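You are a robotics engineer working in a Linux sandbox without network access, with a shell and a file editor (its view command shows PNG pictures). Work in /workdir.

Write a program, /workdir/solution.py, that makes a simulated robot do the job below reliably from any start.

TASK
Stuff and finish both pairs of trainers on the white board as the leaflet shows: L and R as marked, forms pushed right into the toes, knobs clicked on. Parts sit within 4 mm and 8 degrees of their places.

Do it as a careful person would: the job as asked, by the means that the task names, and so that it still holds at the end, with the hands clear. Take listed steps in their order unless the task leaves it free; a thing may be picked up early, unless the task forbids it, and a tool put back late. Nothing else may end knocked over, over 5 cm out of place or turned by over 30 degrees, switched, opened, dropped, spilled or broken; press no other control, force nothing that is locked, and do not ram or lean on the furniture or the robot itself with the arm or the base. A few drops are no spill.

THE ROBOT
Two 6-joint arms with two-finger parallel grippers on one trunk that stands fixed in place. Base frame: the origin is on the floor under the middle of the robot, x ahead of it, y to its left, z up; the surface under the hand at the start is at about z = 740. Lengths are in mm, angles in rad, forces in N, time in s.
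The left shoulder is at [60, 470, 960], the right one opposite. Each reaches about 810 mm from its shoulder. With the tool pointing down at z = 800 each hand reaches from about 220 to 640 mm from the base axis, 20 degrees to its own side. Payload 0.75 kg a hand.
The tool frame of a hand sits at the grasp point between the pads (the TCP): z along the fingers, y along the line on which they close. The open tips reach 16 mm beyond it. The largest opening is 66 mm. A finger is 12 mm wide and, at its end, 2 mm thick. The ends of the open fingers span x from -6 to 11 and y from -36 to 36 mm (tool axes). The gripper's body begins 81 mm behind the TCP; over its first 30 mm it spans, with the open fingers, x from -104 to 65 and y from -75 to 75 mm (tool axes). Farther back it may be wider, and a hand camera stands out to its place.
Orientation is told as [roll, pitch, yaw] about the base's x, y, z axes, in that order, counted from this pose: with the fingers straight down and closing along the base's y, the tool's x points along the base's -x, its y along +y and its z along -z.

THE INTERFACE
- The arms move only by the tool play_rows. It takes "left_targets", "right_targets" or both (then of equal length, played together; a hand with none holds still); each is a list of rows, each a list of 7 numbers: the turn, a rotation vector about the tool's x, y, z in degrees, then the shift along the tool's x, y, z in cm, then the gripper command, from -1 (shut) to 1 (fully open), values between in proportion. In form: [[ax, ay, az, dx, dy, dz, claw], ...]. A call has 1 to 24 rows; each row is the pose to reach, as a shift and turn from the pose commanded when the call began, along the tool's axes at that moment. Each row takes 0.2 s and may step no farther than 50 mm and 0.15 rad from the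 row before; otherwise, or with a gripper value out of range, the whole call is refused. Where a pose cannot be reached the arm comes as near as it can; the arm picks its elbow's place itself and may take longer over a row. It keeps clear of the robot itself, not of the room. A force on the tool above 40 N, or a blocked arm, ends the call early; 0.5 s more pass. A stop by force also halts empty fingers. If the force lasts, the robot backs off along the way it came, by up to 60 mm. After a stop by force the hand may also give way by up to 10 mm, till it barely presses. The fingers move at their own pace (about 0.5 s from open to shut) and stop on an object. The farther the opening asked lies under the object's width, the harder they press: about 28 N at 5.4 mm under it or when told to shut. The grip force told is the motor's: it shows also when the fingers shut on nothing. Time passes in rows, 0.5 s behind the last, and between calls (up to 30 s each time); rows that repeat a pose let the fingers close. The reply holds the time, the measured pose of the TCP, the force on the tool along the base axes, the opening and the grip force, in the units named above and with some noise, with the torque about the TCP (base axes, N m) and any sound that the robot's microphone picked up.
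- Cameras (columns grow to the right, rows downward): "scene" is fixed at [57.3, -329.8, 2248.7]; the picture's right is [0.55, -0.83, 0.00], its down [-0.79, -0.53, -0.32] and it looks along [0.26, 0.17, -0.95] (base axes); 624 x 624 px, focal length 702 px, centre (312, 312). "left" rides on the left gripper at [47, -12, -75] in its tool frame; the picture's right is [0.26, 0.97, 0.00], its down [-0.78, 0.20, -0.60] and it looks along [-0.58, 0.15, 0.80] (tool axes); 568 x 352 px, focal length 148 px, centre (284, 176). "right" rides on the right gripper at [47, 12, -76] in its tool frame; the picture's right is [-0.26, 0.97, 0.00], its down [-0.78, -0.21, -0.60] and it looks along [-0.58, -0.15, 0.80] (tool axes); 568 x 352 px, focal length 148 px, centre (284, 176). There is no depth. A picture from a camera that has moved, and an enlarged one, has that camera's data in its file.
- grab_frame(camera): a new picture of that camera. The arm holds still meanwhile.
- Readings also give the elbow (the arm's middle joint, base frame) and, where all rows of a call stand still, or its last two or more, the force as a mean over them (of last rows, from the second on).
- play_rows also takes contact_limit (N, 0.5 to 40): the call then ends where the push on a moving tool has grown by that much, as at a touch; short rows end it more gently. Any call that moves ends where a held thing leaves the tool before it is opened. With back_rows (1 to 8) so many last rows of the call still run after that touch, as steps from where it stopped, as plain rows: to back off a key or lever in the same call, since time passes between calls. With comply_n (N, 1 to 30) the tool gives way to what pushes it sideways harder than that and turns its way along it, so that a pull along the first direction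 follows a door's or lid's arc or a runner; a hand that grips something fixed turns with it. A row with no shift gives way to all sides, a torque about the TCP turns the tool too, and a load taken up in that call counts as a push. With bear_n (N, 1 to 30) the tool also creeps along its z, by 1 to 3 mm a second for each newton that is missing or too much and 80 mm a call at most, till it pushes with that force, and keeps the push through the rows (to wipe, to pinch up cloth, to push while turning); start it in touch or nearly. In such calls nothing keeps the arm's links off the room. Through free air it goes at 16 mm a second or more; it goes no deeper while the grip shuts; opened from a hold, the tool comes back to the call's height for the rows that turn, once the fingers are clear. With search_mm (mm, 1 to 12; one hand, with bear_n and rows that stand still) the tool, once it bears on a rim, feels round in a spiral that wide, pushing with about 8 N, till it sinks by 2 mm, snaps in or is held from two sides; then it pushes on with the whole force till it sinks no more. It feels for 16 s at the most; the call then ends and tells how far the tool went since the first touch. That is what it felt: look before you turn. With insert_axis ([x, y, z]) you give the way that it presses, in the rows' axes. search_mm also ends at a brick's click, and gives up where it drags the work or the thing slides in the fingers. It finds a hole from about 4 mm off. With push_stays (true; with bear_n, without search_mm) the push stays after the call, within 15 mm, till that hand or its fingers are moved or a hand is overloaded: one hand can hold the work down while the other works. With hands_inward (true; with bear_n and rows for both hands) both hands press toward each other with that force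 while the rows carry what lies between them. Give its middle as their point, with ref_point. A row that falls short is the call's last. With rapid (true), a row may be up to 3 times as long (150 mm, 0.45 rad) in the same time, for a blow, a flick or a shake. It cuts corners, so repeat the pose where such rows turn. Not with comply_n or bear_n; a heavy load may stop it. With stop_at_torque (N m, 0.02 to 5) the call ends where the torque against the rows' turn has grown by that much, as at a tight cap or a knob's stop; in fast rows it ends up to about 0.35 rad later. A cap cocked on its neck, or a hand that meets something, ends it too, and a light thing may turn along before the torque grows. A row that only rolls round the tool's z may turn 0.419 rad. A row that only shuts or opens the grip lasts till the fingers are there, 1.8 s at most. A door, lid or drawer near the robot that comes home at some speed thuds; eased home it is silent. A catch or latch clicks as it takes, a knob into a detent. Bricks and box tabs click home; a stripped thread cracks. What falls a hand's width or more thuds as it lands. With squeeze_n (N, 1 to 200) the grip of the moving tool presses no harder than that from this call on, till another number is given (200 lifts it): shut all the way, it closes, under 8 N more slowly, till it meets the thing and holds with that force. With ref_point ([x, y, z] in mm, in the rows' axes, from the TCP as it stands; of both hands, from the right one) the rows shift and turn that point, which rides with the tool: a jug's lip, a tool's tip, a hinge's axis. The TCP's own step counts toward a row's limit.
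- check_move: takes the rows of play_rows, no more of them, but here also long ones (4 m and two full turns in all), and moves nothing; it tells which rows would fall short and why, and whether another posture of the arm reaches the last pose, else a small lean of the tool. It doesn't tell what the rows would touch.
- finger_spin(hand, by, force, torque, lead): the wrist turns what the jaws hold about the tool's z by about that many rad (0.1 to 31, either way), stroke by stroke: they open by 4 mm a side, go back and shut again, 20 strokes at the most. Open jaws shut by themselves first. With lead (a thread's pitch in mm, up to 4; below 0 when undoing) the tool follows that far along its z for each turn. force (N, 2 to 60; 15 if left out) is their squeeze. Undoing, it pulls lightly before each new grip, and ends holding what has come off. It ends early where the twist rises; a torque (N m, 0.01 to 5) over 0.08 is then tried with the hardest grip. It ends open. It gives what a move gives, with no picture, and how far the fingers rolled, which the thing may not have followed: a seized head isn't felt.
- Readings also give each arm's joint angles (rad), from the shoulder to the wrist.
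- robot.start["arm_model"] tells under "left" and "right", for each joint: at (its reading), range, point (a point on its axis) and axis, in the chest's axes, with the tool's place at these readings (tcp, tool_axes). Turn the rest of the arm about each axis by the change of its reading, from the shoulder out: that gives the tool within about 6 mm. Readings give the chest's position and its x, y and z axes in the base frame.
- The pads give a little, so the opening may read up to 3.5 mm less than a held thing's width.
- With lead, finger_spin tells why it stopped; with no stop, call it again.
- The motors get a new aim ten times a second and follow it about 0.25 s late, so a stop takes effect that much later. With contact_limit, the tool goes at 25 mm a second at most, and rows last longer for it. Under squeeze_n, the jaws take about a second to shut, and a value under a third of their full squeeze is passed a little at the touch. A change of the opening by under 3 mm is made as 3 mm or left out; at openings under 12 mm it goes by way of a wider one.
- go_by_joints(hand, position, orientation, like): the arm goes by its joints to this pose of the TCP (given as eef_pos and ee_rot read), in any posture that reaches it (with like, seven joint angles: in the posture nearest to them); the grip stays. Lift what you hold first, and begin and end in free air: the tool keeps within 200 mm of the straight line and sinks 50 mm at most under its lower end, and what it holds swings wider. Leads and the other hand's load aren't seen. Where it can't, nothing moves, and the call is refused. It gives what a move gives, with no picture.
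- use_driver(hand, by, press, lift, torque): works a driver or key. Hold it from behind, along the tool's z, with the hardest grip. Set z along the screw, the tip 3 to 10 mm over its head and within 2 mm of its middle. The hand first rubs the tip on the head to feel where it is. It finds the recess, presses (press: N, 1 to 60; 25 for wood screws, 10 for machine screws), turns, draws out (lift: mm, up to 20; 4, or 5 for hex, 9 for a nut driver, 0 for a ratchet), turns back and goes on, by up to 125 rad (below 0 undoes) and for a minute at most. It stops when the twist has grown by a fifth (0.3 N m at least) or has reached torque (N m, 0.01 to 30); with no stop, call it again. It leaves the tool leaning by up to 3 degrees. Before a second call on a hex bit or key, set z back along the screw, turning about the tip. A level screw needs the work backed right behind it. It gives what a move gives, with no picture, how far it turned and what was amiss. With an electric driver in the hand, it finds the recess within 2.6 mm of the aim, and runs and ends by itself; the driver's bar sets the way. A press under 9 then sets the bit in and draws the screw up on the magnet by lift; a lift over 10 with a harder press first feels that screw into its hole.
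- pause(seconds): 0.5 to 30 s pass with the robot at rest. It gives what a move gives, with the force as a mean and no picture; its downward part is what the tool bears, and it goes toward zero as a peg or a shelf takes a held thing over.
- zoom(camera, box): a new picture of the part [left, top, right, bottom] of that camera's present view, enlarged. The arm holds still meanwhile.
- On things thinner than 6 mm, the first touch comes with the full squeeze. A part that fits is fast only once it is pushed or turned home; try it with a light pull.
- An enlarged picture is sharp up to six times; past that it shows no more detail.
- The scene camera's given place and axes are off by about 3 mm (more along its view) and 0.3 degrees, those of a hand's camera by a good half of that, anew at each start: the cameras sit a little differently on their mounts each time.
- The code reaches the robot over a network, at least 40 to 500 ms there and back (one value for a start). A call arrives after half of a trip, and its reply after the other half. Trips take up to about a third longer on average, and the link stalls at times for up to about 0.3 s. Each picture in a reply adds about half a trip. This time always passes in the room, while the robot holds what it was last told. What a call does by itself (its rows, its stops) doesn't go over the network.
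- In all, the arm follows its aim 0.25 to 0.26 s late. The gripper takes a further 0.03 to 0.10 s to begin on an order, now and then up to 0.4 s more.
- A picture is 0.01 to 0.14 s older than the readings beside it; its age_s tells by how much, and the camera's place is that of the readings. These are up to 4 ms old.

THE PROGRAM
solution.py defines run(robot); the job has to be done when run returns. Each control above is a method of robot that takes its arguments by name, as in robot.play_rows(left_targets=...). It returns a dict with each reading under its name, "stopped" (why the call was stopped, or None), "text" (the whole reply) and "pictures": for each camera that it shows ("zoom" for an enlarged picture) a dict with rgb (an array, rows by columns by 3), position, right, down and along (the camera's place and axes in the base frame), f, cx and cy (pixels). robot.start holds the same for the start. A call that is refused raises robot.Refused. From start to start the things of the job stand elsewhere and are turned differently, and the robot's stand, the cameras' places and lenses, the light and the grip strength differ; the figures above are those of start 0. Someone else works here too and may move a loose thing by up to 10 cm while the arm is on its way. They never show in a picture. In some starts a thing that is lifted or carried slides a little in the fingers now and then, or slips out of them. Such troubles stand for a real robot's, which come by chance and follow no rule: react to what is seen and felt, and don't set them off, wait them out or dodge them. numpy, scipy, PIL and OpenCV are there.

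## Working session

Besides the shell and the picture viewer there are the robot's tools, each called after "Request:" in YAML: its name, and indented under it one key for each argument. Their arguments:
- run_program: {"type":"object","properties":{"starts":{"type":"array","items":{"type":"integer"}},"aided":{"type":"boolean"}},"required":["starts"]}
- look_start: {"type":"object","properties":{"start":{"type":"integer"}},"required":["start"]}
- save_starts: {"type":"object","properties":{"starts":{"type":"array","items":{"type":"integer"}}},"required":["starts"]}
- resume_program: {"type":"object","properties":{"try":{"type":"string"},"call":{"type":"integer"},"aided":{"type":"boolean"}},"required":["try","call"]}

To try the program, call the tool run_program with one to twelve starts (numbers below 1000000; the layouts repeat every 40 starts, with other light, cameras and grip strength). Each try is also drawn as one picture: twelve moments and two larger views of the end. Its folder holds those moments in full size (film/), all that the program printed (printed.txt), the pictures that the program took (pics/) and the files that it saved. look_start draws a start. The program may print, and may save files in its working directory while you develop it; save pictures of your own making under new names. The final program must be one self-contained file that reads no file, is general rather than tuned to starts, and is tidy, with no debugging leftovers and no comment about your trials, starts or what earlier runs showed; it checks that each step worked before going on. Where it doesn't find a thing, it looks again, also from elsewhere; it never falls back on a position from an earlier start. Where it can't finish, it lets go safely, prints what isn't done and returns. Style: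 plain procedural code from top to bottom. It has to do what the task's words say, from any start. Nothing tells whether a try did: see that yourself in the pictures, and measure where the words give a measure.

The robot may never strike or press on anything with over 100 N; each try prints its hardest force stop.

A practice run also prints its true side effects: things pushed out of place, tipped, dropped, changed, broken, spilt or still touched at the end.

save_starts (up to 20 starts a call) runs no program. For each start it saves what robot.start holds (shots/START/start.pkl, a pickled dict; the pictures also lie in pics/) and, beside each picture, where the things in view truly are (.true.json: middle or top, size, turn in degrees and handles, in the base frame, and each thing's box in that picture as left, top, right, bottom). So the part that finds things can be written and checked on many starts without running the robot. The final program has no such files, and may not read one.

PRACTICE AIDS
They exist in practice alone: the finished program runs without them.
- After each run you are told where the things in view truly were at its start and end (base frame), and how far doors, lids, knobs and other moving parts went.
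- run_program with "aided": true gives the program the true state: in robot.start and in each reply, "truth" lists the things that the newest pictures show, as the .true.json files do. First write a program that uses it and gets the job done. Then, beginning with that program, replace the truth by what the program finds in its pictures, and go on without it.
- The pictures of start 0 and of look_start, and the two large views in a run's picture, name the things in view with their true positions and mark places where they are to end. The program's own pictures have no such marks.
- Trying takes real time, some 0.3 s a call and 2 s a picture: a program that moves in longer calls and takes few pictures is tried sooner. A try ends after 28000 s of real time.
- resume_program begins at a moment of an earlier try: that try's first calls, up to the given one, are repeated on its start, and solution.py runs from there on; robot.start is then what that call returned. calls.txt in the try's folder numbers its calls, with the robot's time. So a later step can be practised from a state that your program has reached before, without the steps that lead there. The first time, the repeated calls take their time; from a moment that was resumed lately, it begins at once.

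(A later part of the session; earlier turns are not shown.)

```bash
cd /workdir; wc -l src/*; cat build.sh j.sh; cat src/8_job*
```

```text
  163 src/1_math.py
  172 src/2_arm.py
  305 src/3_vision.py
  399 src/4_things.py
  107 src/5_room.py
  301 src/6_plan.py
  298 src/7_go.py
  400 src/8_job.py
 2145 total
#!/bin/bash
# ./build.sh exp/NAME.py -> solution.py (development build);  ./build.sh -> final build
cd /workdir
if [ -n "$1" ]; then cat src/*.py dev_tail.py "$1" > solution.py; else cat src/*.py > solution.py; fi
python3 -m py_compile solution.py && wc -l solution.py
#!/bin/bash
# ./j.sh [STOP] [RUN STEP] : development build of the whole job
cd /workdir
if [ -n "$2" ]; then R="('$2', $3)"; grep "CHECKPOINT $(printf %02d $3) " runs/$2/log.txt; else R=None; fi
(echo "RESUME = $R; STOP = ${1:-99}; FORCE_AIDED = True"; cat exp/job.py) > /tmp/e.py; ./build.sh /tmp/e.py


# ---------------------------------------------------------------- the steps
# Each of them does one round of work and tells whether the step is done.

PAIRS = (("black", "L"), ("black", "R"), ("orange", "L"), ("orange", "R"))


def the(kind, *which):
    if not known(kind, *which):
        raise Trouble("the %s is not to be seen" % " ".join([*which, kind]))
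    return known(kind, *which)[0]


def shoe_of(bay):
    return the("shoe", *PAIRS[bay])


def is_near(T, goal, distance, angle):
    return norm((T - goal)[:2, 3]) < distance and abs(wrap(heading(T) - heading(goal))) < angle


def in_the_way(thing, T):
    """The loose things that take up room which the thing needs at pose T."""
    needed = set(zip(*cells_of(apply(T, SOLID[thing.kind]))))
    return [other for other in S.things if other is not thing and not other.placed and other.kind != "card"
            and len(needed.intersection(zip(*cells_of(solid_of(other))))) > 8]


def steady(bay):
    """Whether the shoe still stands firm where it is worked on. If not, it is brought back there."""
    shoe = shoe_of(bay)
    if is_near(shoe.pose, S.stands[bay], 16, 10 * DEG) and shoe.pose[2, 2] > np.cos(3 * DEG):
        return True
    shift_to(shoe, [from_over(S.stands[bay])])
    return False


def seat_shoe(bay):
    """Bring a shoe to its bay, look at it there and set it right."""
    shoe, goal = shoe_of(bay), bay_pose(bay)
    S.stands[bay] = goal
    for other in in_the_way(shoe, goal):
        spots = resting_places(other, room_without(other), other.pose)
        shift_to(other, [spot for spot in spots if spot.path[-1][2, 3] == TABLE])
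        return False
    leg = plan(shoe, [from_over(goal)])
    if leg is None:
        raise Trouble("no way is free for the %s" % name_of(shoe))
    go_over(leg)
    shoe.placed = is_near(shoe.pose, goal, 2.0, 2.5 * DEG) and sits_level(shoe.pose)
    if shoe.placed:
        return True
    if is_near(shoe.pose, goal, 10, 6 * DEG):
        take(leg, 12)
        set_down(leg, goal)
    else:
        fetch(leg)
        set_down(leg, leg.path[-1])
    return False


def pass_ahead():
    """Move the orange left shoe to its own side now, if the black pair would bar its way."""
    shoe, second, goal = shoe_of(2), shoe_of(1), bay_pose(2)
    now, second.pose = second.pose, bay_pose(1)
    later = plan(shoe, [from_over(goal)])
    second.pose, y = now, (inv(S.board) @ shoe.pose)[1, 3]
    if y < -230 or y > 230 and later is not None and later.cost < 6:
        return True
    spots = [spot for spot in resting_places(shoe, room_without(shoe), goal)
             if is_near(spot.path[-1], S.board @ shift(y=-350), 130, 35 * DEG)]
    return not spots or plan(shoe, spots) is None or shift_to(shoe, spots)


def leg_for(kind, places, bay):
    """The next leg for a form or knob for a bay, shared out so that the later bays are served well too."""
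    the(kind)
    shoes = [shoe_of(i) for i in range(bay, 4)]
    legs = [[plan(thing, places(shoe), shoe) for thing in known(kind)] for shoe in shoes]
    costs = np.array([[40 if leg is None else leg.cost for leg in row] for row in legs], float)
    costs[0] = 1.2 * costs[0] - 1000
    return legs[0][linear_sum_assignment(costs)[1][0]]


def aim_anew(leg, shoe):
    """Look past the held thing at the shoe that it goes into, and correct its path."""
    path = inv(shoe.pose) @ leg.path
    if not sight(leg.hand, shoe, 4):
        reach(leg.hand, shoe.pose @ shift(-80, 0, 25) @ path[0] @ leg.grip)
        confirm(leg.hand, shoe)
        reach(leg.hand, shoe.pose @ path[0] @ leg.grip)
    leg.path = shoe.pose @ path


def bring_near(bay):
    """Stand the shoe beside the board if it cannot be stuffed well in its bay."""
    shoe, _ = shoe_of(bay), the("form")
    cost = stuffing_cost(shoe, shoe.pose) - 2 * REGRIP if shoe.placed else np.inf
    spots = [spot for spot in work_places(shoe) if spot.cost < cost] if cost > 0 else []
    if np.isfinite(cost) and (not spots or plan(shoe, spots) is None):
        return True
    shoe.placed = False
    arrived, S.stands[bay] = shift_to(shoe, spots), shoe.pose
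    return arrived and sits_level(shoe.pose) and any(is_near(shoe.pose, spot.path[-1], 8, 8 * DEG) for spot in spots)


def put_form(bay):
    """Slip a form into the shoe, round end first."""
    if bay in S.stuffed or not steady(bay):
        return bay in S.stuffed
    shoe, leg = shoe_of(bay), leg_for("form", form_places, bay)
    if not advance(leg):
        return False
    aim_anew(leg, shoe)
    path = leg.path @ leg.grip
    settle(leg.hand, path[0])
    press(leg.hand, *path[1:], step=5)
    if apart(where(leg.hand), path[-1]) > 8 or S.arm[leg.hand].width < 40:
        press(leg.hand, *path[-2::-1], step=6)
        raise Trouble("the form does not go into the %s" % name_of(shoe))
    forget(leg.thing)
    S.stuffed.add(bay)
    let_go(leg, leg.path[-1], leg.path[0])
    return True


def fingers_into(shoe, choices):
    """Bring shut fingers over the collar; gives the hand and its path in the shoe."""
    cost, hand, path = plan_fingers(shoe, choices)
    if not np.isfinite(cost):
        raise Trouble("no hand gets into the %s" % name_of(shoe))
    reach(hand, shoe.pose @ path[0], 0)
    confirm(hand, shoe)
    return hand, path


def fingertip(shoe, T):
    return (inv(shoe.pose) @ T @ TIP)[:3, 3]


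def steer(hand, shoe, path):
    """Follow poses in a shoe one by one, working off what the fingers drift aside. Gives the poses reached."""
    aside, reached = 0.0, []
    for T in path:
        press(hand, shoe.pose @ shift(y=aside) @ T, step=3)
        reached.append(where(hand))
        aside = np.clip(aside + 0.7 * ((T @ TIP)[1, 3] - fingertip(shoe, reached[-1])[1]), -2.5, 2.5)
    return reached


def look_into(shoe):
    """The form's pose in the shoe as it is seen from behind, or None."""
    for aside in (0, 12 * DEG):
        turn, lean = grid((0, -12, 12), (15, 28)).T * DEG
        hand = go_to_look(shoe.pose @ pose(rz(turn)) @ tool((-60, 0, 120), 0.0, lean), 3 * abs(abs(turn) - aside))
        if hand is not None and sight(hand, shoe):
            form = form_in(look(hand, box_corners(shoe.pose, (-25, -22, 15), (0, 22, 50))), shoe)
            if form is not None:
                return form
    return None


def check_form(bay):
    """Look for a form that the fingers do not feel. If it is not in the shoe, another one has to go in."""
    if look_into(shoe_of(bay)) is None:
        S.stuffed.discard(bay)
        raise Trouble("no form is in the %s" % name_of(shoe_of(bay)))
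    S.felt.add(bay)
    return False


def drag_form(bay):
    """Stroke the form forward until the fingers drop in behind it, and push it under the tongue."""
    if not (put_form(bay) and steady(bay)):
        return False
    shoe = shoe_of(bay)
    hand, (outside, over, down, ahead, up, *push) = fingers_into(shoe, STROKES)
    bias = np.sin(2 * (bearing(hand, shoe.pose[:3, 3]) - heading(shoe.pose)))
    drift = OUTWARD[shoe.side] * np.clip(5 - 6 * OUTWARD[shoe.side] * bias, 1, 9)
    aside = drift - 4 * bias
    for _ in range(16):
        glide(hand, shoe.pose @ over, step=9)
        press(hand, shoe.pose @ down, step=4)
        start = fingertip(shoe, where(hand))
        if start[2] < 47 and bay not in S.felt:
            glide(hand, shoe.pose @ outside)
            return check_form(bay)
        S.felt.add(bay)
        if start[2] < 47:
            steer(hand, shoe, push)
            glide(hand, shoe.pose @ up, shoe.pose @ outside, step=8)
            return True
        press(hand, shoe.pose @ shift(y=aside) @ ahead, step=16)
        aside -= np.clip(0.7 * ((fingertip(shoe, where(hand)) - start)[1] - drift), -2, 2)
        glide(hand, shoe.pose @ up, step=8)
        sight(hand, shoe)
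    glide(hand, shoe.pose @ outside)
    raise Trouble("the form does not move in the %s" % name_of(shoe))


def push_form(bay):
    """Push the form into the toe and look at it. The first push stops short, and the next is aimed by what is seen."""
    if not steady(bay):
        return False
    shoe = shoe_of(bay)
    meet, depth, drift = S.pushes.get(bay, FIRST_PUSH)
    hand, path = fingers_into(shoe, [push_steps(meet, depth, drift)])
    press(hand, *shoe.pose @ path[1:3], step=6)
    if fingertip(shoe, where(hand))[2] > 47:
        glide(hand, shoe.pose @ path[0])
        drag_form(bay)
        return False
    press(hand, shoe.pose @ path[3], step=4)
    sight(hand, shoe)
    press(hand, *shoe.pose @ path[4:6], step=3)
    reached = steer(hand, shoe, path[6:13]) if fingertip(shoe, where(hand))[2] < 33 else [where(hand)]
    press(hand, *shoe.pose @ path[13:], step=6)
    glide(hand, shoe.pose @ path[0], step=9)
    confirm(hand, shoe)
    deepest = max(fingertip(shoe, T)[0] for T in reached)
    felt, form = FORM_AHEAD + FORM_GAIN * deepest, look_into(shoe)
    short = FORM_HOME - (felt if form is None else min(form[0, 3], felt + 6))
    drift = 2 if form is None else np.clip(OUTWARD[shoe.side] * (33 * heading(form) - 1.9 * form[1, 3]), -4, 5)
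    depth = np.clip(deepest + short / FORM_GAIN + 0.7, depth + 0.7, min(depth + 4.5, -4))
    S.pushes[bay] = np.clip(deepest - 0.5, -18, depth - 2), depth, drift
    return short < 1.4


def click_knob(bay):
    """Set a knob on the shoe's post and press until it is heard to snap."""
    if bay in S.knobbed or not steady(bay):
        return bay in S.knobbed
    shoe, leg = shoe_of(bay), leg_for("knob", knob_places, bay)
    if not advance(leg):
        return False
    aim_anew(leg, shoe)
    end, S.snapped = leg.path[-1], False
    T = lower_into(leg, end, apply(shoe.pose, POST)[2] + 0.4)
    for beyond in (22, 30, 38, 46):
        if not S.snapped:
            press(leg.hand, shift(z=-beyond) @ T, step=4)
    press(leg.hand, shift(z=1) @ where(leg.hand), step=12)
    if not S.snapped:
        glide(leg.hand, leg.path[0] @ leg.grip, step=6)
        raise Trouble("the knob does not click on the %s" % name_of(shoe))
    forget(leg.thing)
    S.knobbed.add(bay)
    shoe.knob = True
    let_go(leg, end, shift(z=HOVER) @ end)
    return True


def hang_ring(colour):
    """Lower a ring over its peg, let go and look at it."""
    ring, rest = the("ring", colour), S.board @ shift(*PEGS[colour], BOARD_TOP)
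    ring.placed = apart(ring.pose, rest) < 6
    if not ring.placed:
        leg = plan(ring, ring_places(colour))
        if advance(leg):
            lower_into(leg, leg.path[-1], TABLE + PEG_TOP)
            let_go(leg, rest, leg.path[0])
            confirm(leg.hand, ring)
    return ring.placed


def ease_stand(kind, *which):
    """Shift the card's stand a little if a ring, or the card itself, cannot be brought home well as it stands."""
    card, thing = the("card"), the(kind, *which)
    places = card_places() if thing is card else ring_places(thing.colour)
    S.stand_was = card.pose if S.stand_was is None else S.stand_was
    cost = cost_with(card, card.pose, thing, places)
    if cost < 7 or not in_stand(card):
        return True
    spots = [from_over(T, cost_with(card, T, thing, places)) for T in stand_poses(card, S.stand_was)]
    spots = [spot for spot in spots if spot.cost < cost - 2]
    return not spots or plan(card, spots, grips=stand_grips()) is None or shift_to(card, spots, stand_grips())


def depth_in_mouth(leg):
    """How deep the held card is seen to reach into the slot. It can slide and swivel in the fingers."""
    measure_grip(leg)
    points = apply(inv(S.board) @ where(leg.hand) @ inv(leg.grip), SOLID["card"])
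    foot = points[points[:, 2] < SLOT_TOP - 1]
    return SLOT_TOP - foot[:, 2].min() if len(foot) and abs(foot[:, 0].mean() - SLOT) < 4.5 else 0.0


def put_card(card):
    """Lower the card into the slot. A tipped one is slid to the end wall, so that it drops in when let go."""
    places = card_places()
    leg = plan(card, places)
    if not advance(leg):
        return
    hand, paths = leg.hand, np.stack([spot.path for spot in places], 1)
    for aside in SPIRAL[:10]:
        measure_grip(leg)
        costs = path_costs(hand, room_without(card), paths @ leg.grip, leg.grips.parting) + [spot.cost for spot in places]
        if not np.isfinite(costs.min()):
            break
        over, end = paths[:, costs.argmin()]
        glide(hand, over @ leg.grip)
        arrived = dip(leg, shift(0.7) @ aside @ end, TABLE + SLOT_TOP + 1)
        if depth_in_mouth(leg) > (1 if arrived else 4.5):
            swing = np.clip(0.1 * end[1, 2], -0.006, 0.006)
            press(hand, nudge(np.r_[0, 0, swing, 0, 0, 0], shoulder(hand)) @ where(hand), step=2)
            return let_go(leg, where(hand) @ inv(leg.grip), over)
        glide(hand, shift(z=(over - end)[2, 3]) @ where(hand), step=6)
    raise Trouble("the card does not go into the slot as it is held")


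def nudge_card(card):
    """Push the card upright with shut fingers."""
    cost, hand, (over, behind, pushed) = plan_nudge(card)
    if not np.isfinite(cost):
        raise Trouble("no hand gets behind the card")
    reach(hand, over, 0)
    glide(hand, behind)
    press(hand, pushed, step=2)
    glide(hand, behind, over, step=6)


def slot_card():
    """Look at the card if it is at the slot, and put it in or help it down as needed."""
    card = the("card")
    if not in_stand(card):
        toward, lean, back = grid((-30, -15, 0, 15, 30), (35, 45, 55), (80, 110, 140)).T
        hand = go_to_look(slot_pose() @ tool((0, 0, 75), toward * DEG, lean * DEG) @ shift(z=-back), back / 60)
        if hand is None:
            raise Trouble("no hand gets a view of the slot")
        confirm(hand, card)
    in_slot = inv(slot_pose()) @ card.pose
    card.placed = not in_stand(card) and in_slot[2, 3] < 4 and in_slot[2, 2] > np.cos(7.5 * DEG)
    if not card.placed:
        (nudge_card if in_slot[0, 2] < -7 * DEG and not in_stand(card) else put_card)(card)
    return card.placed


def review(bay):
    """Check from above that a shoe has stayed in its place, and set it right if not."""
    shoe = shoe_of(bay)
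    park(*SIDE)
    seen = locate(look("scene", solid_of(shoe)), shoe, 7)
    return seen and is_near(shoe.pose, bay_pose(bay), 2.8, 4 * DEG) or seat_shoe(bay)


def get_ready():
    S.room = bare_room()
    for hand in SIDE:
        calibrate(hand)
    survey()
    return True


def list_steps():
    """The job in the leaflet's order: what is to be done, the step and its arguments."""
    names = ["the %s %s trainer" % pair for pair in PAIRS]
    steps = [("finding the parts", get_ready)]
    for bay, name in enumerate(names):
        steps += [("making way", pass_ahead)] * (bay == 1) + [(name + " in its bay", seat_shoe, bay)]
    for bay, name in enumerate(names):
        steps += [("a form in the toe of " + name, step, bay)
                  for step in (bring_near, put_form, drag_form, push_form, seat_shoe)]
    for bay, name in enumerate(names):
        steps += [("a knob on " + name, step, bay) for step in (click_knob, seat_shoe)]
    for colour in PEGS:
        steps += [("making way", ease_stand, "ring", colour), ("the %s ring on its peg" % colour, hang_ring, colour)]
    steps += [("making way", ease_stand, "card"), ("the card in its slot", slot_card)]
    return steps + [("a last look at " + name, review, bay) for bay, name in enumerate(names)]


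def persist(step, *arguments, recover=None):
    """Repeat a step until it is done, recovering after trouble. Tells whether it got done."""
    troubles, muddled = 0, False
    for _ in range(14):
        try:
            if muddled and recover:
                recover()
            muddled = False
            if step(*arguments):
                return True
        except (Trouble, S.robot.Refused, np.linalg.LinAlgError, cv2.error) as trouble:
            print("Trouble:", trouble)
            troubles, muddled = troubles + 1, True
            if troubles > 4:
                break
    return False


def run(robot):
    start_arms(robot)
    start_cameras()
    S.things, S.missed_at, S.stand_was = [], None, None
    S.stuffed, S.felt, S.knobbed, S.stands, S.pushes = set(), set(), set(), {}, {}
    steps = list_steps()
    if persist(find_board):
        while steps and persist(*steps[0][1:], recover=survey):
            steps.pop(0)
        if not persist(clear_hands) and persist(unload):
            persist(clear_hands)
    print("Not done: " + "; ".join(dict.fromkeys(step[0] for step in steps)) if steps else "All done.")
```

```bash
cd /workdir; cat src/7_go.py src/2_arm.py
```

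```text
# ---------------------------------------------------------------- going about

def park_angles(hand):
    return inverse(hand, tool([130, -720 * SIDE[hand], 1020], -1.3 * SIDE[hand]))


def travel(hand, end):
    """Go to a posture by a clear route. An empty hand keeps above all that might lie on the table."""
    arm, leg = S.arm[hand], S.arm[hand].leg
    if leg is None:
        path = route(hand, arm.q, end, room_without(floor=100), 66)
    else:
        path = route(hand, arm.q, end, room_without(leg.thing), leg.grips.widths[1],
                     apply(inv(leg.grip), SOLID[leg.thing.kind][::7]), leg.thing.kind == "shoe")
    if path is None:
        raise Trouble("the %s hand has no clear way" % hand)
    follow(hand, path)
    if arm.lost:
        jump(hand, end)


def park(*hands):
    for hand in hands:
        if abs(S.arm[hand].q - park_angles(hand)).max() > 0.1:
            travel(hand, park_angles(hand))


def reach(hand, T, opening=None):
    """Bring a hand to a pose in free air, with the other one out of the way. The fingers widen only there."""
    arm = S.arm[hand]
    park(*SIDE.keys() - {hand})
    if opening is not None:
        arm.claw = min(arm.claw, opening / 33 - 1)
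    travel(hand, joints_for(hand, T))
    if opening is not None and arm.claw < opening / 33 - 1:
        set_claw(hand, opening)


def find_board():
    """Find the board with the scene camera, if need be near where a hand's camera sees it."""
    for hand in SIDE:
        jump(hand, park_angles(hand))
    if fix_board(spot_board(look("scene"))):
        return True
    for hand in SIDE:
        jump(hand, inverse(hand, tool([340, -100 * SIDE[hand], 1060], 0.0, -10 * DEG)))
        rough = spot_board(look(hand))
        jump(hand, park_angles(hand))
        if fix_board(spot_board(look("scene", box_corners(rough, (-190, -260, 0), (190, 260, 20))))):
            return True
    raise Trouble("the board is not to be seen")


def calibrate(hand):
    """Learn the arm's errors by looking at the empty board from several postures."""
    arm, middle = S.arm[hand], apply(S.board, [-30, -40 * SIDE[hand], TOP])
    way, room = bearing(hand, middle), room_without(floor=100)
    for aside, lean, roll in np.array([(0, 35, 0), (55, 35, -10), (0, 12, 70), (-55, 35, 10), (-35, 45, -50), (30, 45, 70),
                                       (0, 15, -30), (-30, 25, 0), (30, 25, 0), (0, 20, 30), (-70, 25, 0), (70, 25, 0)]) * DEG:
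        T = tool(middle, way + aside, lean, roll) @ shift(z=-165 / np.cos(lean) ** 0.7)
        T = shift(*-max(norm(wrist(hand, T)) - 580, 0) * np.array([np.cos(way), np.sin(way), 0])) @ T
        if len(arm.sightings) < 7 and np.isfinite(strain(hand, T[None])) and hand_clearance(room, hand, T, 66) >= 15:
            reach(hand, T)
            view = look(hand, box_corners(S.board, (-130, -205, 0), (130, 205, 20)))
            sight_board(hand, view, (0.14, 0.07, 0.04, 0.03, 0)[min(len(arm.sightings), 4)])
    if len(arm.sightings) < 4:
        raise Trouble("the %s camera does not find the board" % hand)


# ---------------------------------------------------------------- keeping track of things

def all_found():
    return not any(lacking(kind) for kind in ("shoe", "form", "knob", "ring", "card"))


def lose(thing):
    """Give up the known place of a thing."""
    forget(thing)
    S.missed_at = thing.pose[:3, 3]


def go_to_look(poses, costs=0.0):
    """Bring the open hand that gets there best to one of the poses. Gives that hand, or None."""
    room = room_without(floor=100)
    costs = costs + np.array([strain(hand, poses[None]) + crowding(hand_clearance(room, hand, poses, 66) - 5) for hand in SIDE])
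    if not np.isfinite(costs.min()):
        return None
    side, k = np.unravel_index(costs.argmin(), costs.shape)
    reach(list(SIDE)[side], poses[k], 66)
    return list(SIDE)[side]


def look_from_above(spot):
    """A view of the table around a spot, or None."""
    hand = go_to_look(flat(*spot[:2], np.arange(24) * np.pi / 12) @ tool((-130, 0, 230), 0.0, -10 * DEG))
    return hand and look(hand, box_corners(flat(*spot[:2]), (-120, -120, 0), (120, 120, 40)))


def survey():
    """Find what is lacking: in the scene camera's view, then from above where that view is hidden or it was missed."""
    clear_hands()
    view = look_over_table()
    for thing in [t for t in S.things if t.kind == "shoe" or not t.placed]:
        fit = refine([view], thing, thing.pose)
        if fit.shown > 30 and fit.share < 0.35:
            lose(thing)
    find_loose(view)
    spots = apply(S.board, grid((-170, -30, 90), np.arange(-520, 521, 130), [0]))
    seen = [in_view(view, *pixels(view, spot + block((-60, -60, 5), (60, 60, 5), 15))).mean() for spot in spots]
    far = 0.003 * spots[:, 0] if S.missed_at is None else 0.01 * norm(spots - S.missed_at)
    for spot in spots[np.argsort(seen + far)]:
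        view = None if all_found() else look_from_above(spot)
        if view is not None:
            find_loose(view)


def sight(hand, thing, radius=7):
    """Measure a thing anew with the hand's camera. Tells whether it was there."""
    region = box_corners(thing.pose, (-10, -25, 55), (85, 25, 75)) if thing.kind == "shoe" else solid_of(thing)
    view = look(hand, np.vstack([region + 15, region - 15]))
    leg = S.arm[hand].leg
    if leg is not None:
        hide(view, apply(where(hand) @ inv(leg.grip), SOLID[leg.thing.kind] * 1.05))
    return locate(view, thing, radius) or locate(view, thing, 18)


def confirm(hand, thing):
    if not sight(hand, thing):
        lose(thing)
        raise Trouble("the %s is not where it was" % name_of(thing))


# ---------------------------------------------------------------- picking up and setting down

def go_over(leg):
    """Hover over the thing and check where it is."""
    reach(leg.hand, shift(z=HOVER) @ leg.thing.pose @ leg.grip, leg.grips.opening)
    confirm(leg.hand, leg.thing)


def holds(leg):
    return leg.grips.widths[0] < S.arm[leg.hand].width < leg.grips.widths[1]


def check_hold(leg):
    if not holds(leg):
        raise Trouble("the %s is not held well" % name_of(leg.thing))


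def measure_grip(leg):
    """Correct the grip by how the held thing shows in the hand's camera."""
    hand, thing = leg.hand, leg.thing
    T = where(hand) @ inv(leg.grip)
    view = look(hand, apply(T, np.vstack([SOLID[thing.kind] + 12, SOLID[thing.kind] - 12])))
    fit = align([view], lambda view, T: edges_of(thing, view, T), T, [0.06] * 3 + [3] * 3, (16, 11, 8, 5, 4, 3), view.hand[:3, 3])
    if fits(fit):
        leg.grip = inv(fit.pose) @ view.hand


def come_down(hand, T):
    glide(hand, shift(z=12) @ T)
    settle(hand, shift(z=12) @ T)
    glide(hand, T, step=5)


def take(leg, lift=HOVER):
    """Grip the thing that the hand hovers over and lift it."""
    hand, thing, arm = leg.hand, leg.thing, S.arm[leg.hand]
    T = thing.pose @ leg.grip
    come_down(hand, T)
    settle(hand, T, 2.2, 3)
    miss = (inv(T) @ where(hand))[:3, 3]
    if norm(miss) > 5:
        raise Trouble("something keeps the hand from the %s" % name_of(thing))
    leg.grip, leg.origin, leg.taken, arm.leg = leg.grip @ shift(miss[0], 0, miss[2]), thing.pose, T, leg
    set_claw(hand, 0)
    if not holds(leg):
        let_go(leg, thing.pose, shift(z=HOVER) @ thing.pose)
        raise Trouble("the fingers miss the %s" % name_of(thing))
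    arm.load = float(thing.kind == "shoe")
    glide(hand, shift(z=min(lift, 20)) @ T, step=6)
    glide(hand, shift(z=lift) @ T)
    check_hold(leg)


def fetch(leg):
    """Pick the thing up and carry it to the start of its path."""
    take(leg)
    reach(leg.hand, leg.path[0] @ leg.grip)
    check_hold(leg)


def let_go(leg, T, away):
    """Open the fingers on the thing at pose T and withdraw to where it would have the pose away."""
    hand, arm = leg.hand, S.arm[leg.hand]
    leg.thing.pose, arm.leg, arm.load = T, None, 0.0
    set_claw(hand, leg.grips.parting)
    for _ in range(4):
        if arm.width < leg.grips.parting - 3:
            # The fingers have spread against something and would take it along.
            set_claw(hand, leg.grips.widths[0])
            glide(hand, shift(z=4) @ where(hand))
            set_claw(hand, leg.grips.parting)
    glide(hand, away @ leg.grip, step=9)


def set_down(leg, T):
    come_down(leg.hand, T @ leg.grip)
    S.arm[leg.hand].load = 0.0
    settle(leg.hand, T @ leg.grip, 1.0, 3)
    let_go(leg, T, shift(z=HOVER) @ T)


def advance(leg):
    """Do one leg. Tells whether the thing now hangs over its goal."""
    if leg is None:
        raise Trouble("no grip and no way are free")
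    go_over(leg)
    fetch(leg)
    if not leg.last:
        set_down(leg, leg.path[-1])
    return leg.last


def shift_to(thing, places, grips=None):
    """Do one leg toward one of the places on the table. Tells whether the thing has been set down there."""
    leg = plan(thing, places, grips=grips) if places else None
    if advance(leg):
        set_down(leg, leg.path[-1])
        confirm(leg.hand, thing)
    return leg.last


SPIRAL = np.array([shift(*1.5 * n ** 0.5 * rz(2.4 * n)[:2, 0]) for n in range(19)])


def dip(leg, end, rim):
    """Lower the held thing from just over a rim to its end pose. Tells whether the hand got there."""
    hand, T = leg.hand, end @ leg.grip
    over = shift(z=rim + 4 - apply(end, SOLID[leg.thing.kind])[:, 2].min()) @ T
    if not (holds(leg) and allowed(joints_for(hand, np.array([over, T])), 0.01).all()):
        return False
    glide(hand, over, step=8)
    settle(hand, over, 1.0)
    press(hand, shift(z=-1.5) @ T, step=3)
    return holds(leg) and where(hand)[2, 3] < T[2, 3] + 3


def seek(leg, end, rim):
    """Dip the held thing around its end pose until it goes in. Gives the hand's pose there, or None."""
    return next((aside @ end @ leg.grip for aside in SPIRAL if dip(leg, aside @ end, rim)), None)


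def lower_into(leg, end, rim):
    T = seek(leg, end, rim)
    if T is None:
        raise Trouble("the %s does not go in" % name_of(leg.thing))
    return T


def put_back(leg):
    """Return the held thing to where it was taken. One that has swivelled is turned back as far as the arm can."""
    swivelled = pose((leg.taken @ inv(leg.grip))[:3, :3], leg.origin[:3, 3])
    for share in (0, 0.5, 1):
        over, T = from_over(between(leg.origin, swivelled, share)).path
        if np.isfinite(strain(leg.hand, np.array([over, T]) @ leg.grip)):
            break
    reach(leg.hand, over @ leg.grip)
    if leg.thing.kind == "card" and seek(leg, T, T[2, 3] + 15) is not None:
        let_go(leg, T, over)
    else:
        set_down(leg, T)


def unload():
    """Set down what a hand still holds, right below it."""
    for hand, arm in S.arm.items():
        if arm.leg is not None:
            T = where(hand) @ inv(arm.leg.grip)
            points = apply(T, SOLID[arm.leg.thing.kind])
            drop = shift(z=np.max(room_without(arm.leg.thing)[cells_of(points)][:, 0] - points[:, 2]))
            press(hand, drop @ where(hand), step=5)
            let_go(arm.leg, drop @ T, T)
    return True


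def clear_hands():
    """Leave nothing in the hands and take them out of the way."""
    for arm in S.arm.values():
        if arm.leg is not None and arm.width > 4:
            put_back(arm.leg)
        elif arm.leg is not None:
            lose(arm.leg.thing)
            arm.leg, arm.load = None, 0.0
    park(*SIDE)
    return True


# ---------------------------------------------------------------- true hand poses
# Each arm's errors are 18 numbers: joint offsets, the base's pose and the camera's seat.

ERROR_SIZE = np.r_[np.array([1.0, 0.6, 0.6, 2.5, 2.5, 2.5]) * DEG,
                   np.full(3, 0.25 * DEG), np.full(3, 6.0), np.full(3, 0.15 * DEG), np.full(3, 2.0)]


def true_tool(hand, q, errors=None):
    e = S.arm[hand].errors if errors is None else errors
    return nudge(e[6:12], shoulder(hand)) @ forward(hand, q + e[:6])


def true_seat(hand, errors=None):
    e = S.arm[hand].errors if errors is None else errors
    return nudge(e[12:], S.arm[hand].seat[:3, 3]) @ S.arm[hand].seat


def joints_for(hand, T):
    """The joint readings at which the hand truly has pose T."""
    e = S.arm[hand].errors
    return inverse(hand, inv(nudge(e[6:12], shoulder(hand))) @ T) - e[:6]


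def take_readings(reply):
    for hand, arm in S.arm.items():
        R = Rotation.from_euler("xyz", reply[hand + "_ee_rot"]).as_matrix() @ DOWN
        arm.read = pose(R, reply[hand + "_eef_pos"])
        rounded, exact = np.delete(reply[hand + "_joint angles"], 2), inverse(hand, arm.read)
        arm.q = exact if abs(exact - rounded).max() < 0.01 else rounded
        arm.width = reply[hand + "_gripper_width"]
    S.snapped |= "snap" in reply["text"] or "click" in reply["text"]


def where(hand):
    return true_tool(hand, S.arm[hand].q)


def fit_errors(hand):
    """Fit the arm's errors to every sighting of the board."""
    arm = S.arm[hand]

    def misfit(x):
        e = x * ERROR_SIZE
        seat = true_seat(hand, e)
        out = [x]
        for q, seen, weight in arm.sightings:
            C = true_tool(hand, q, e) @ seat
            out.append(weight @ np.r_[rotvec(C @ inv(seen)), C[:3, 3] - seen[:3, 3]])
        return np.concatenate(out)

    arm.errors = least_squares(misfit, arm.errors / ERROR_SIZE, loss="soft_l1", f_scale=2, max_nfev=12).x * ERROR_SIZE


# ---------------------------------------------------------------- moving
# A joint stops short of its command by its friction and the arm's weight, so every row leads it by that much.

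LEVER = np.array([650, 650, 450, 150, 200, 20])
SIX = np.arange(6)


def leads(hand, q):
    """How far each joint's command has to be ahead of it, for a falling and for a rising angle."""
    upper, fore = (ry(q[1]) @ UPPER)[0] / 300, np.sin(q[1] + q[2])
    out = (rz(-SIDE[hand] * q[0]) @ forward(hand, q)[:3, 2])[0]
    load = S.arm[hand].load * np.array([upper + fore + 0.7 * out, fore + 0.7 * out])
    return np.array([[-2.6, -9.6 - 28 * upper - 16.3 * fore - 4.8 * out - 2.5 * load[0],
                      -4.3 - 11.2 * fore - 3 * out - 2.5 * load[1], -2.9, -3.9, -1.9],
                     [2.8, 0.5 - 7.5 * upper - 0.5 * load[0], -1.7 + 2.3 * fore + 3 * out - 0.5 * load[1],
                      2.2, 4.7, 3.3]]) / 1000


def lose_commands():
    """After a stop, both arms are commanded to where they stand, which is known only roughly."""
    for arm in S.arm.values():
        arm.aim, arm.command, arm.lost = arm.q, arm.read, True


def play(hand, commands, **options):
    """Play commanded joint angles as rows."""
    arm = S.arm[hand]
    poses, last = [], arm.command
    for q in commands:
        T = forward(hand, q)
        n = int(max(apart(T, last) / 49, norm(rotvec(inv(last) @ T)) / 0.147)) + 1
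        poses += [between(last, T, (i + 1) / n) for i in range(n)]
        last = T
    for i in range(0, len(poses), 24):
        steps = [inv(arm.command) @ T for T in poses[i:i + 24]]
        rows = [np.r_[rotvec(D) / DEG, D[:3, 3] / 10, arm.claw].tolist() for D in steps]
        reply = S.robot.play_rows(**{hand + "_targets": rows}, **options)
        take_readings(reply)
        if reply["stopped"] or "out of reach" in reply["text"]:
            lose_commands()
            raise Trouble("the %s arm was stopped: %s" % (hand, reply["stopped"] or "out of reach"))
        arm.command = poses[i:i + 24][-1]
    arm.aim = commands[-1]


def follow(hand, path, **options):
    """Move through joint angles, leading each joint by its friction."""
    arm = S.arm[hand]
    lead, turned, commands = np.clip(arm.aim - arm.q, *leads(hand, arm.q)), arm.q.copy(), []
    for q in path:
        going = abs(q - turned) * LEVER > 0.35
        lead = np.where(going, leads(hand, q)[(q > turned).astype(int), SIX], lead)
        turned = np.where(going, q, turned)
        commands.append(turned + lead)
    play(hand, commands + commands[-1:], **options)


def glide(hand, *poses, step=12.0):
    """Move the hand along straight lines through the poses."""
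    line = [where(hand)]
    for B in poses:
        A = line[-1]
        n = int(max(apart(A, B) / step, norm(rotvec(inv(A) @ B)) / min(0.11, step / 150))) + 1
        line += [between(A, B, (i + 1) / n) for i in range(n)]
    path = joints_for(hand, np.array(line))
    if not allowed(path[1:], 0.02).all() or abs(np.diff(path, axis=0)).max() > 0.6:
        raise Trouble("a pose is out of the %s arm's reach" % hand)
    follow(hand, np.clip(path[1:], LOW, HIGH))


def press(hand, *poses, step):
    """Glide where the hand is meant to meet something. The caller checks how far it got."""
    try:
        glide(hand, *poses, step=step)
    except Trouble as trouble:
        print("While pressing,", trouble)


def settle(hand, T, within=1.5, tries=4):
    """Work off what is left between the hand and pose T, in free air."""
    trim = np.zeros(3)
    for i in range(tries):
        miss = T[:3, 3] - where(hand)[:3, 3]
        if norm(miss) < within:
            break
        trim += 0.5 * np.clip(miss, -4, 4) * (i > 0)
        glide(hand, shift(*trim) @ T)


def set_claw(hand, width, **options):
    """Open or shut the fingers to a width, the arm keeping still."""
    arm = S.arm[hand]
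    arm.claw = float(np.clip(width / 33 - 1, -1, 1))
    play(hand, [arm.aim] * 3, **options)


def jump(hand, q):
    """Go by the joints in free air, which also makes the commanded pose known again."""
    arm = S.arm[hand]
    aim = q + leads(hand, q)[(q > arm.q).astype(int), SIX]
    T = forward(hand, aim)
    reply = S.robot.go_by_joints(hand=hand, position=T[:3, 3].tolist(), like=np.insert(aim, 2, 0).tolist(),
                                 orientation=Rotation.from_matrix(T[:3, :3] @ DOWN).as_euler("xyz").tolist())
    take_readings(reply)
    arm.aim, arm.command, arm.lost = aim, T, False
    if reply["stopped"]:
        lose_commands()


def start_arms(robot):
    S.robot, S.snapped = robot, False
    S.arm = {hand: SimpleNamespace(errors=np.zeros(18), load=0.0, claw=1.0, sightings=[], leg=None)
             for hand in SIDE}
    take_readings(robot.start)
    for hand, arm in S.arm.items():
        arm.seat = inv(arm.read) @ camera_pose(robot.start["pictures"][hand])
    lose_commands()
```

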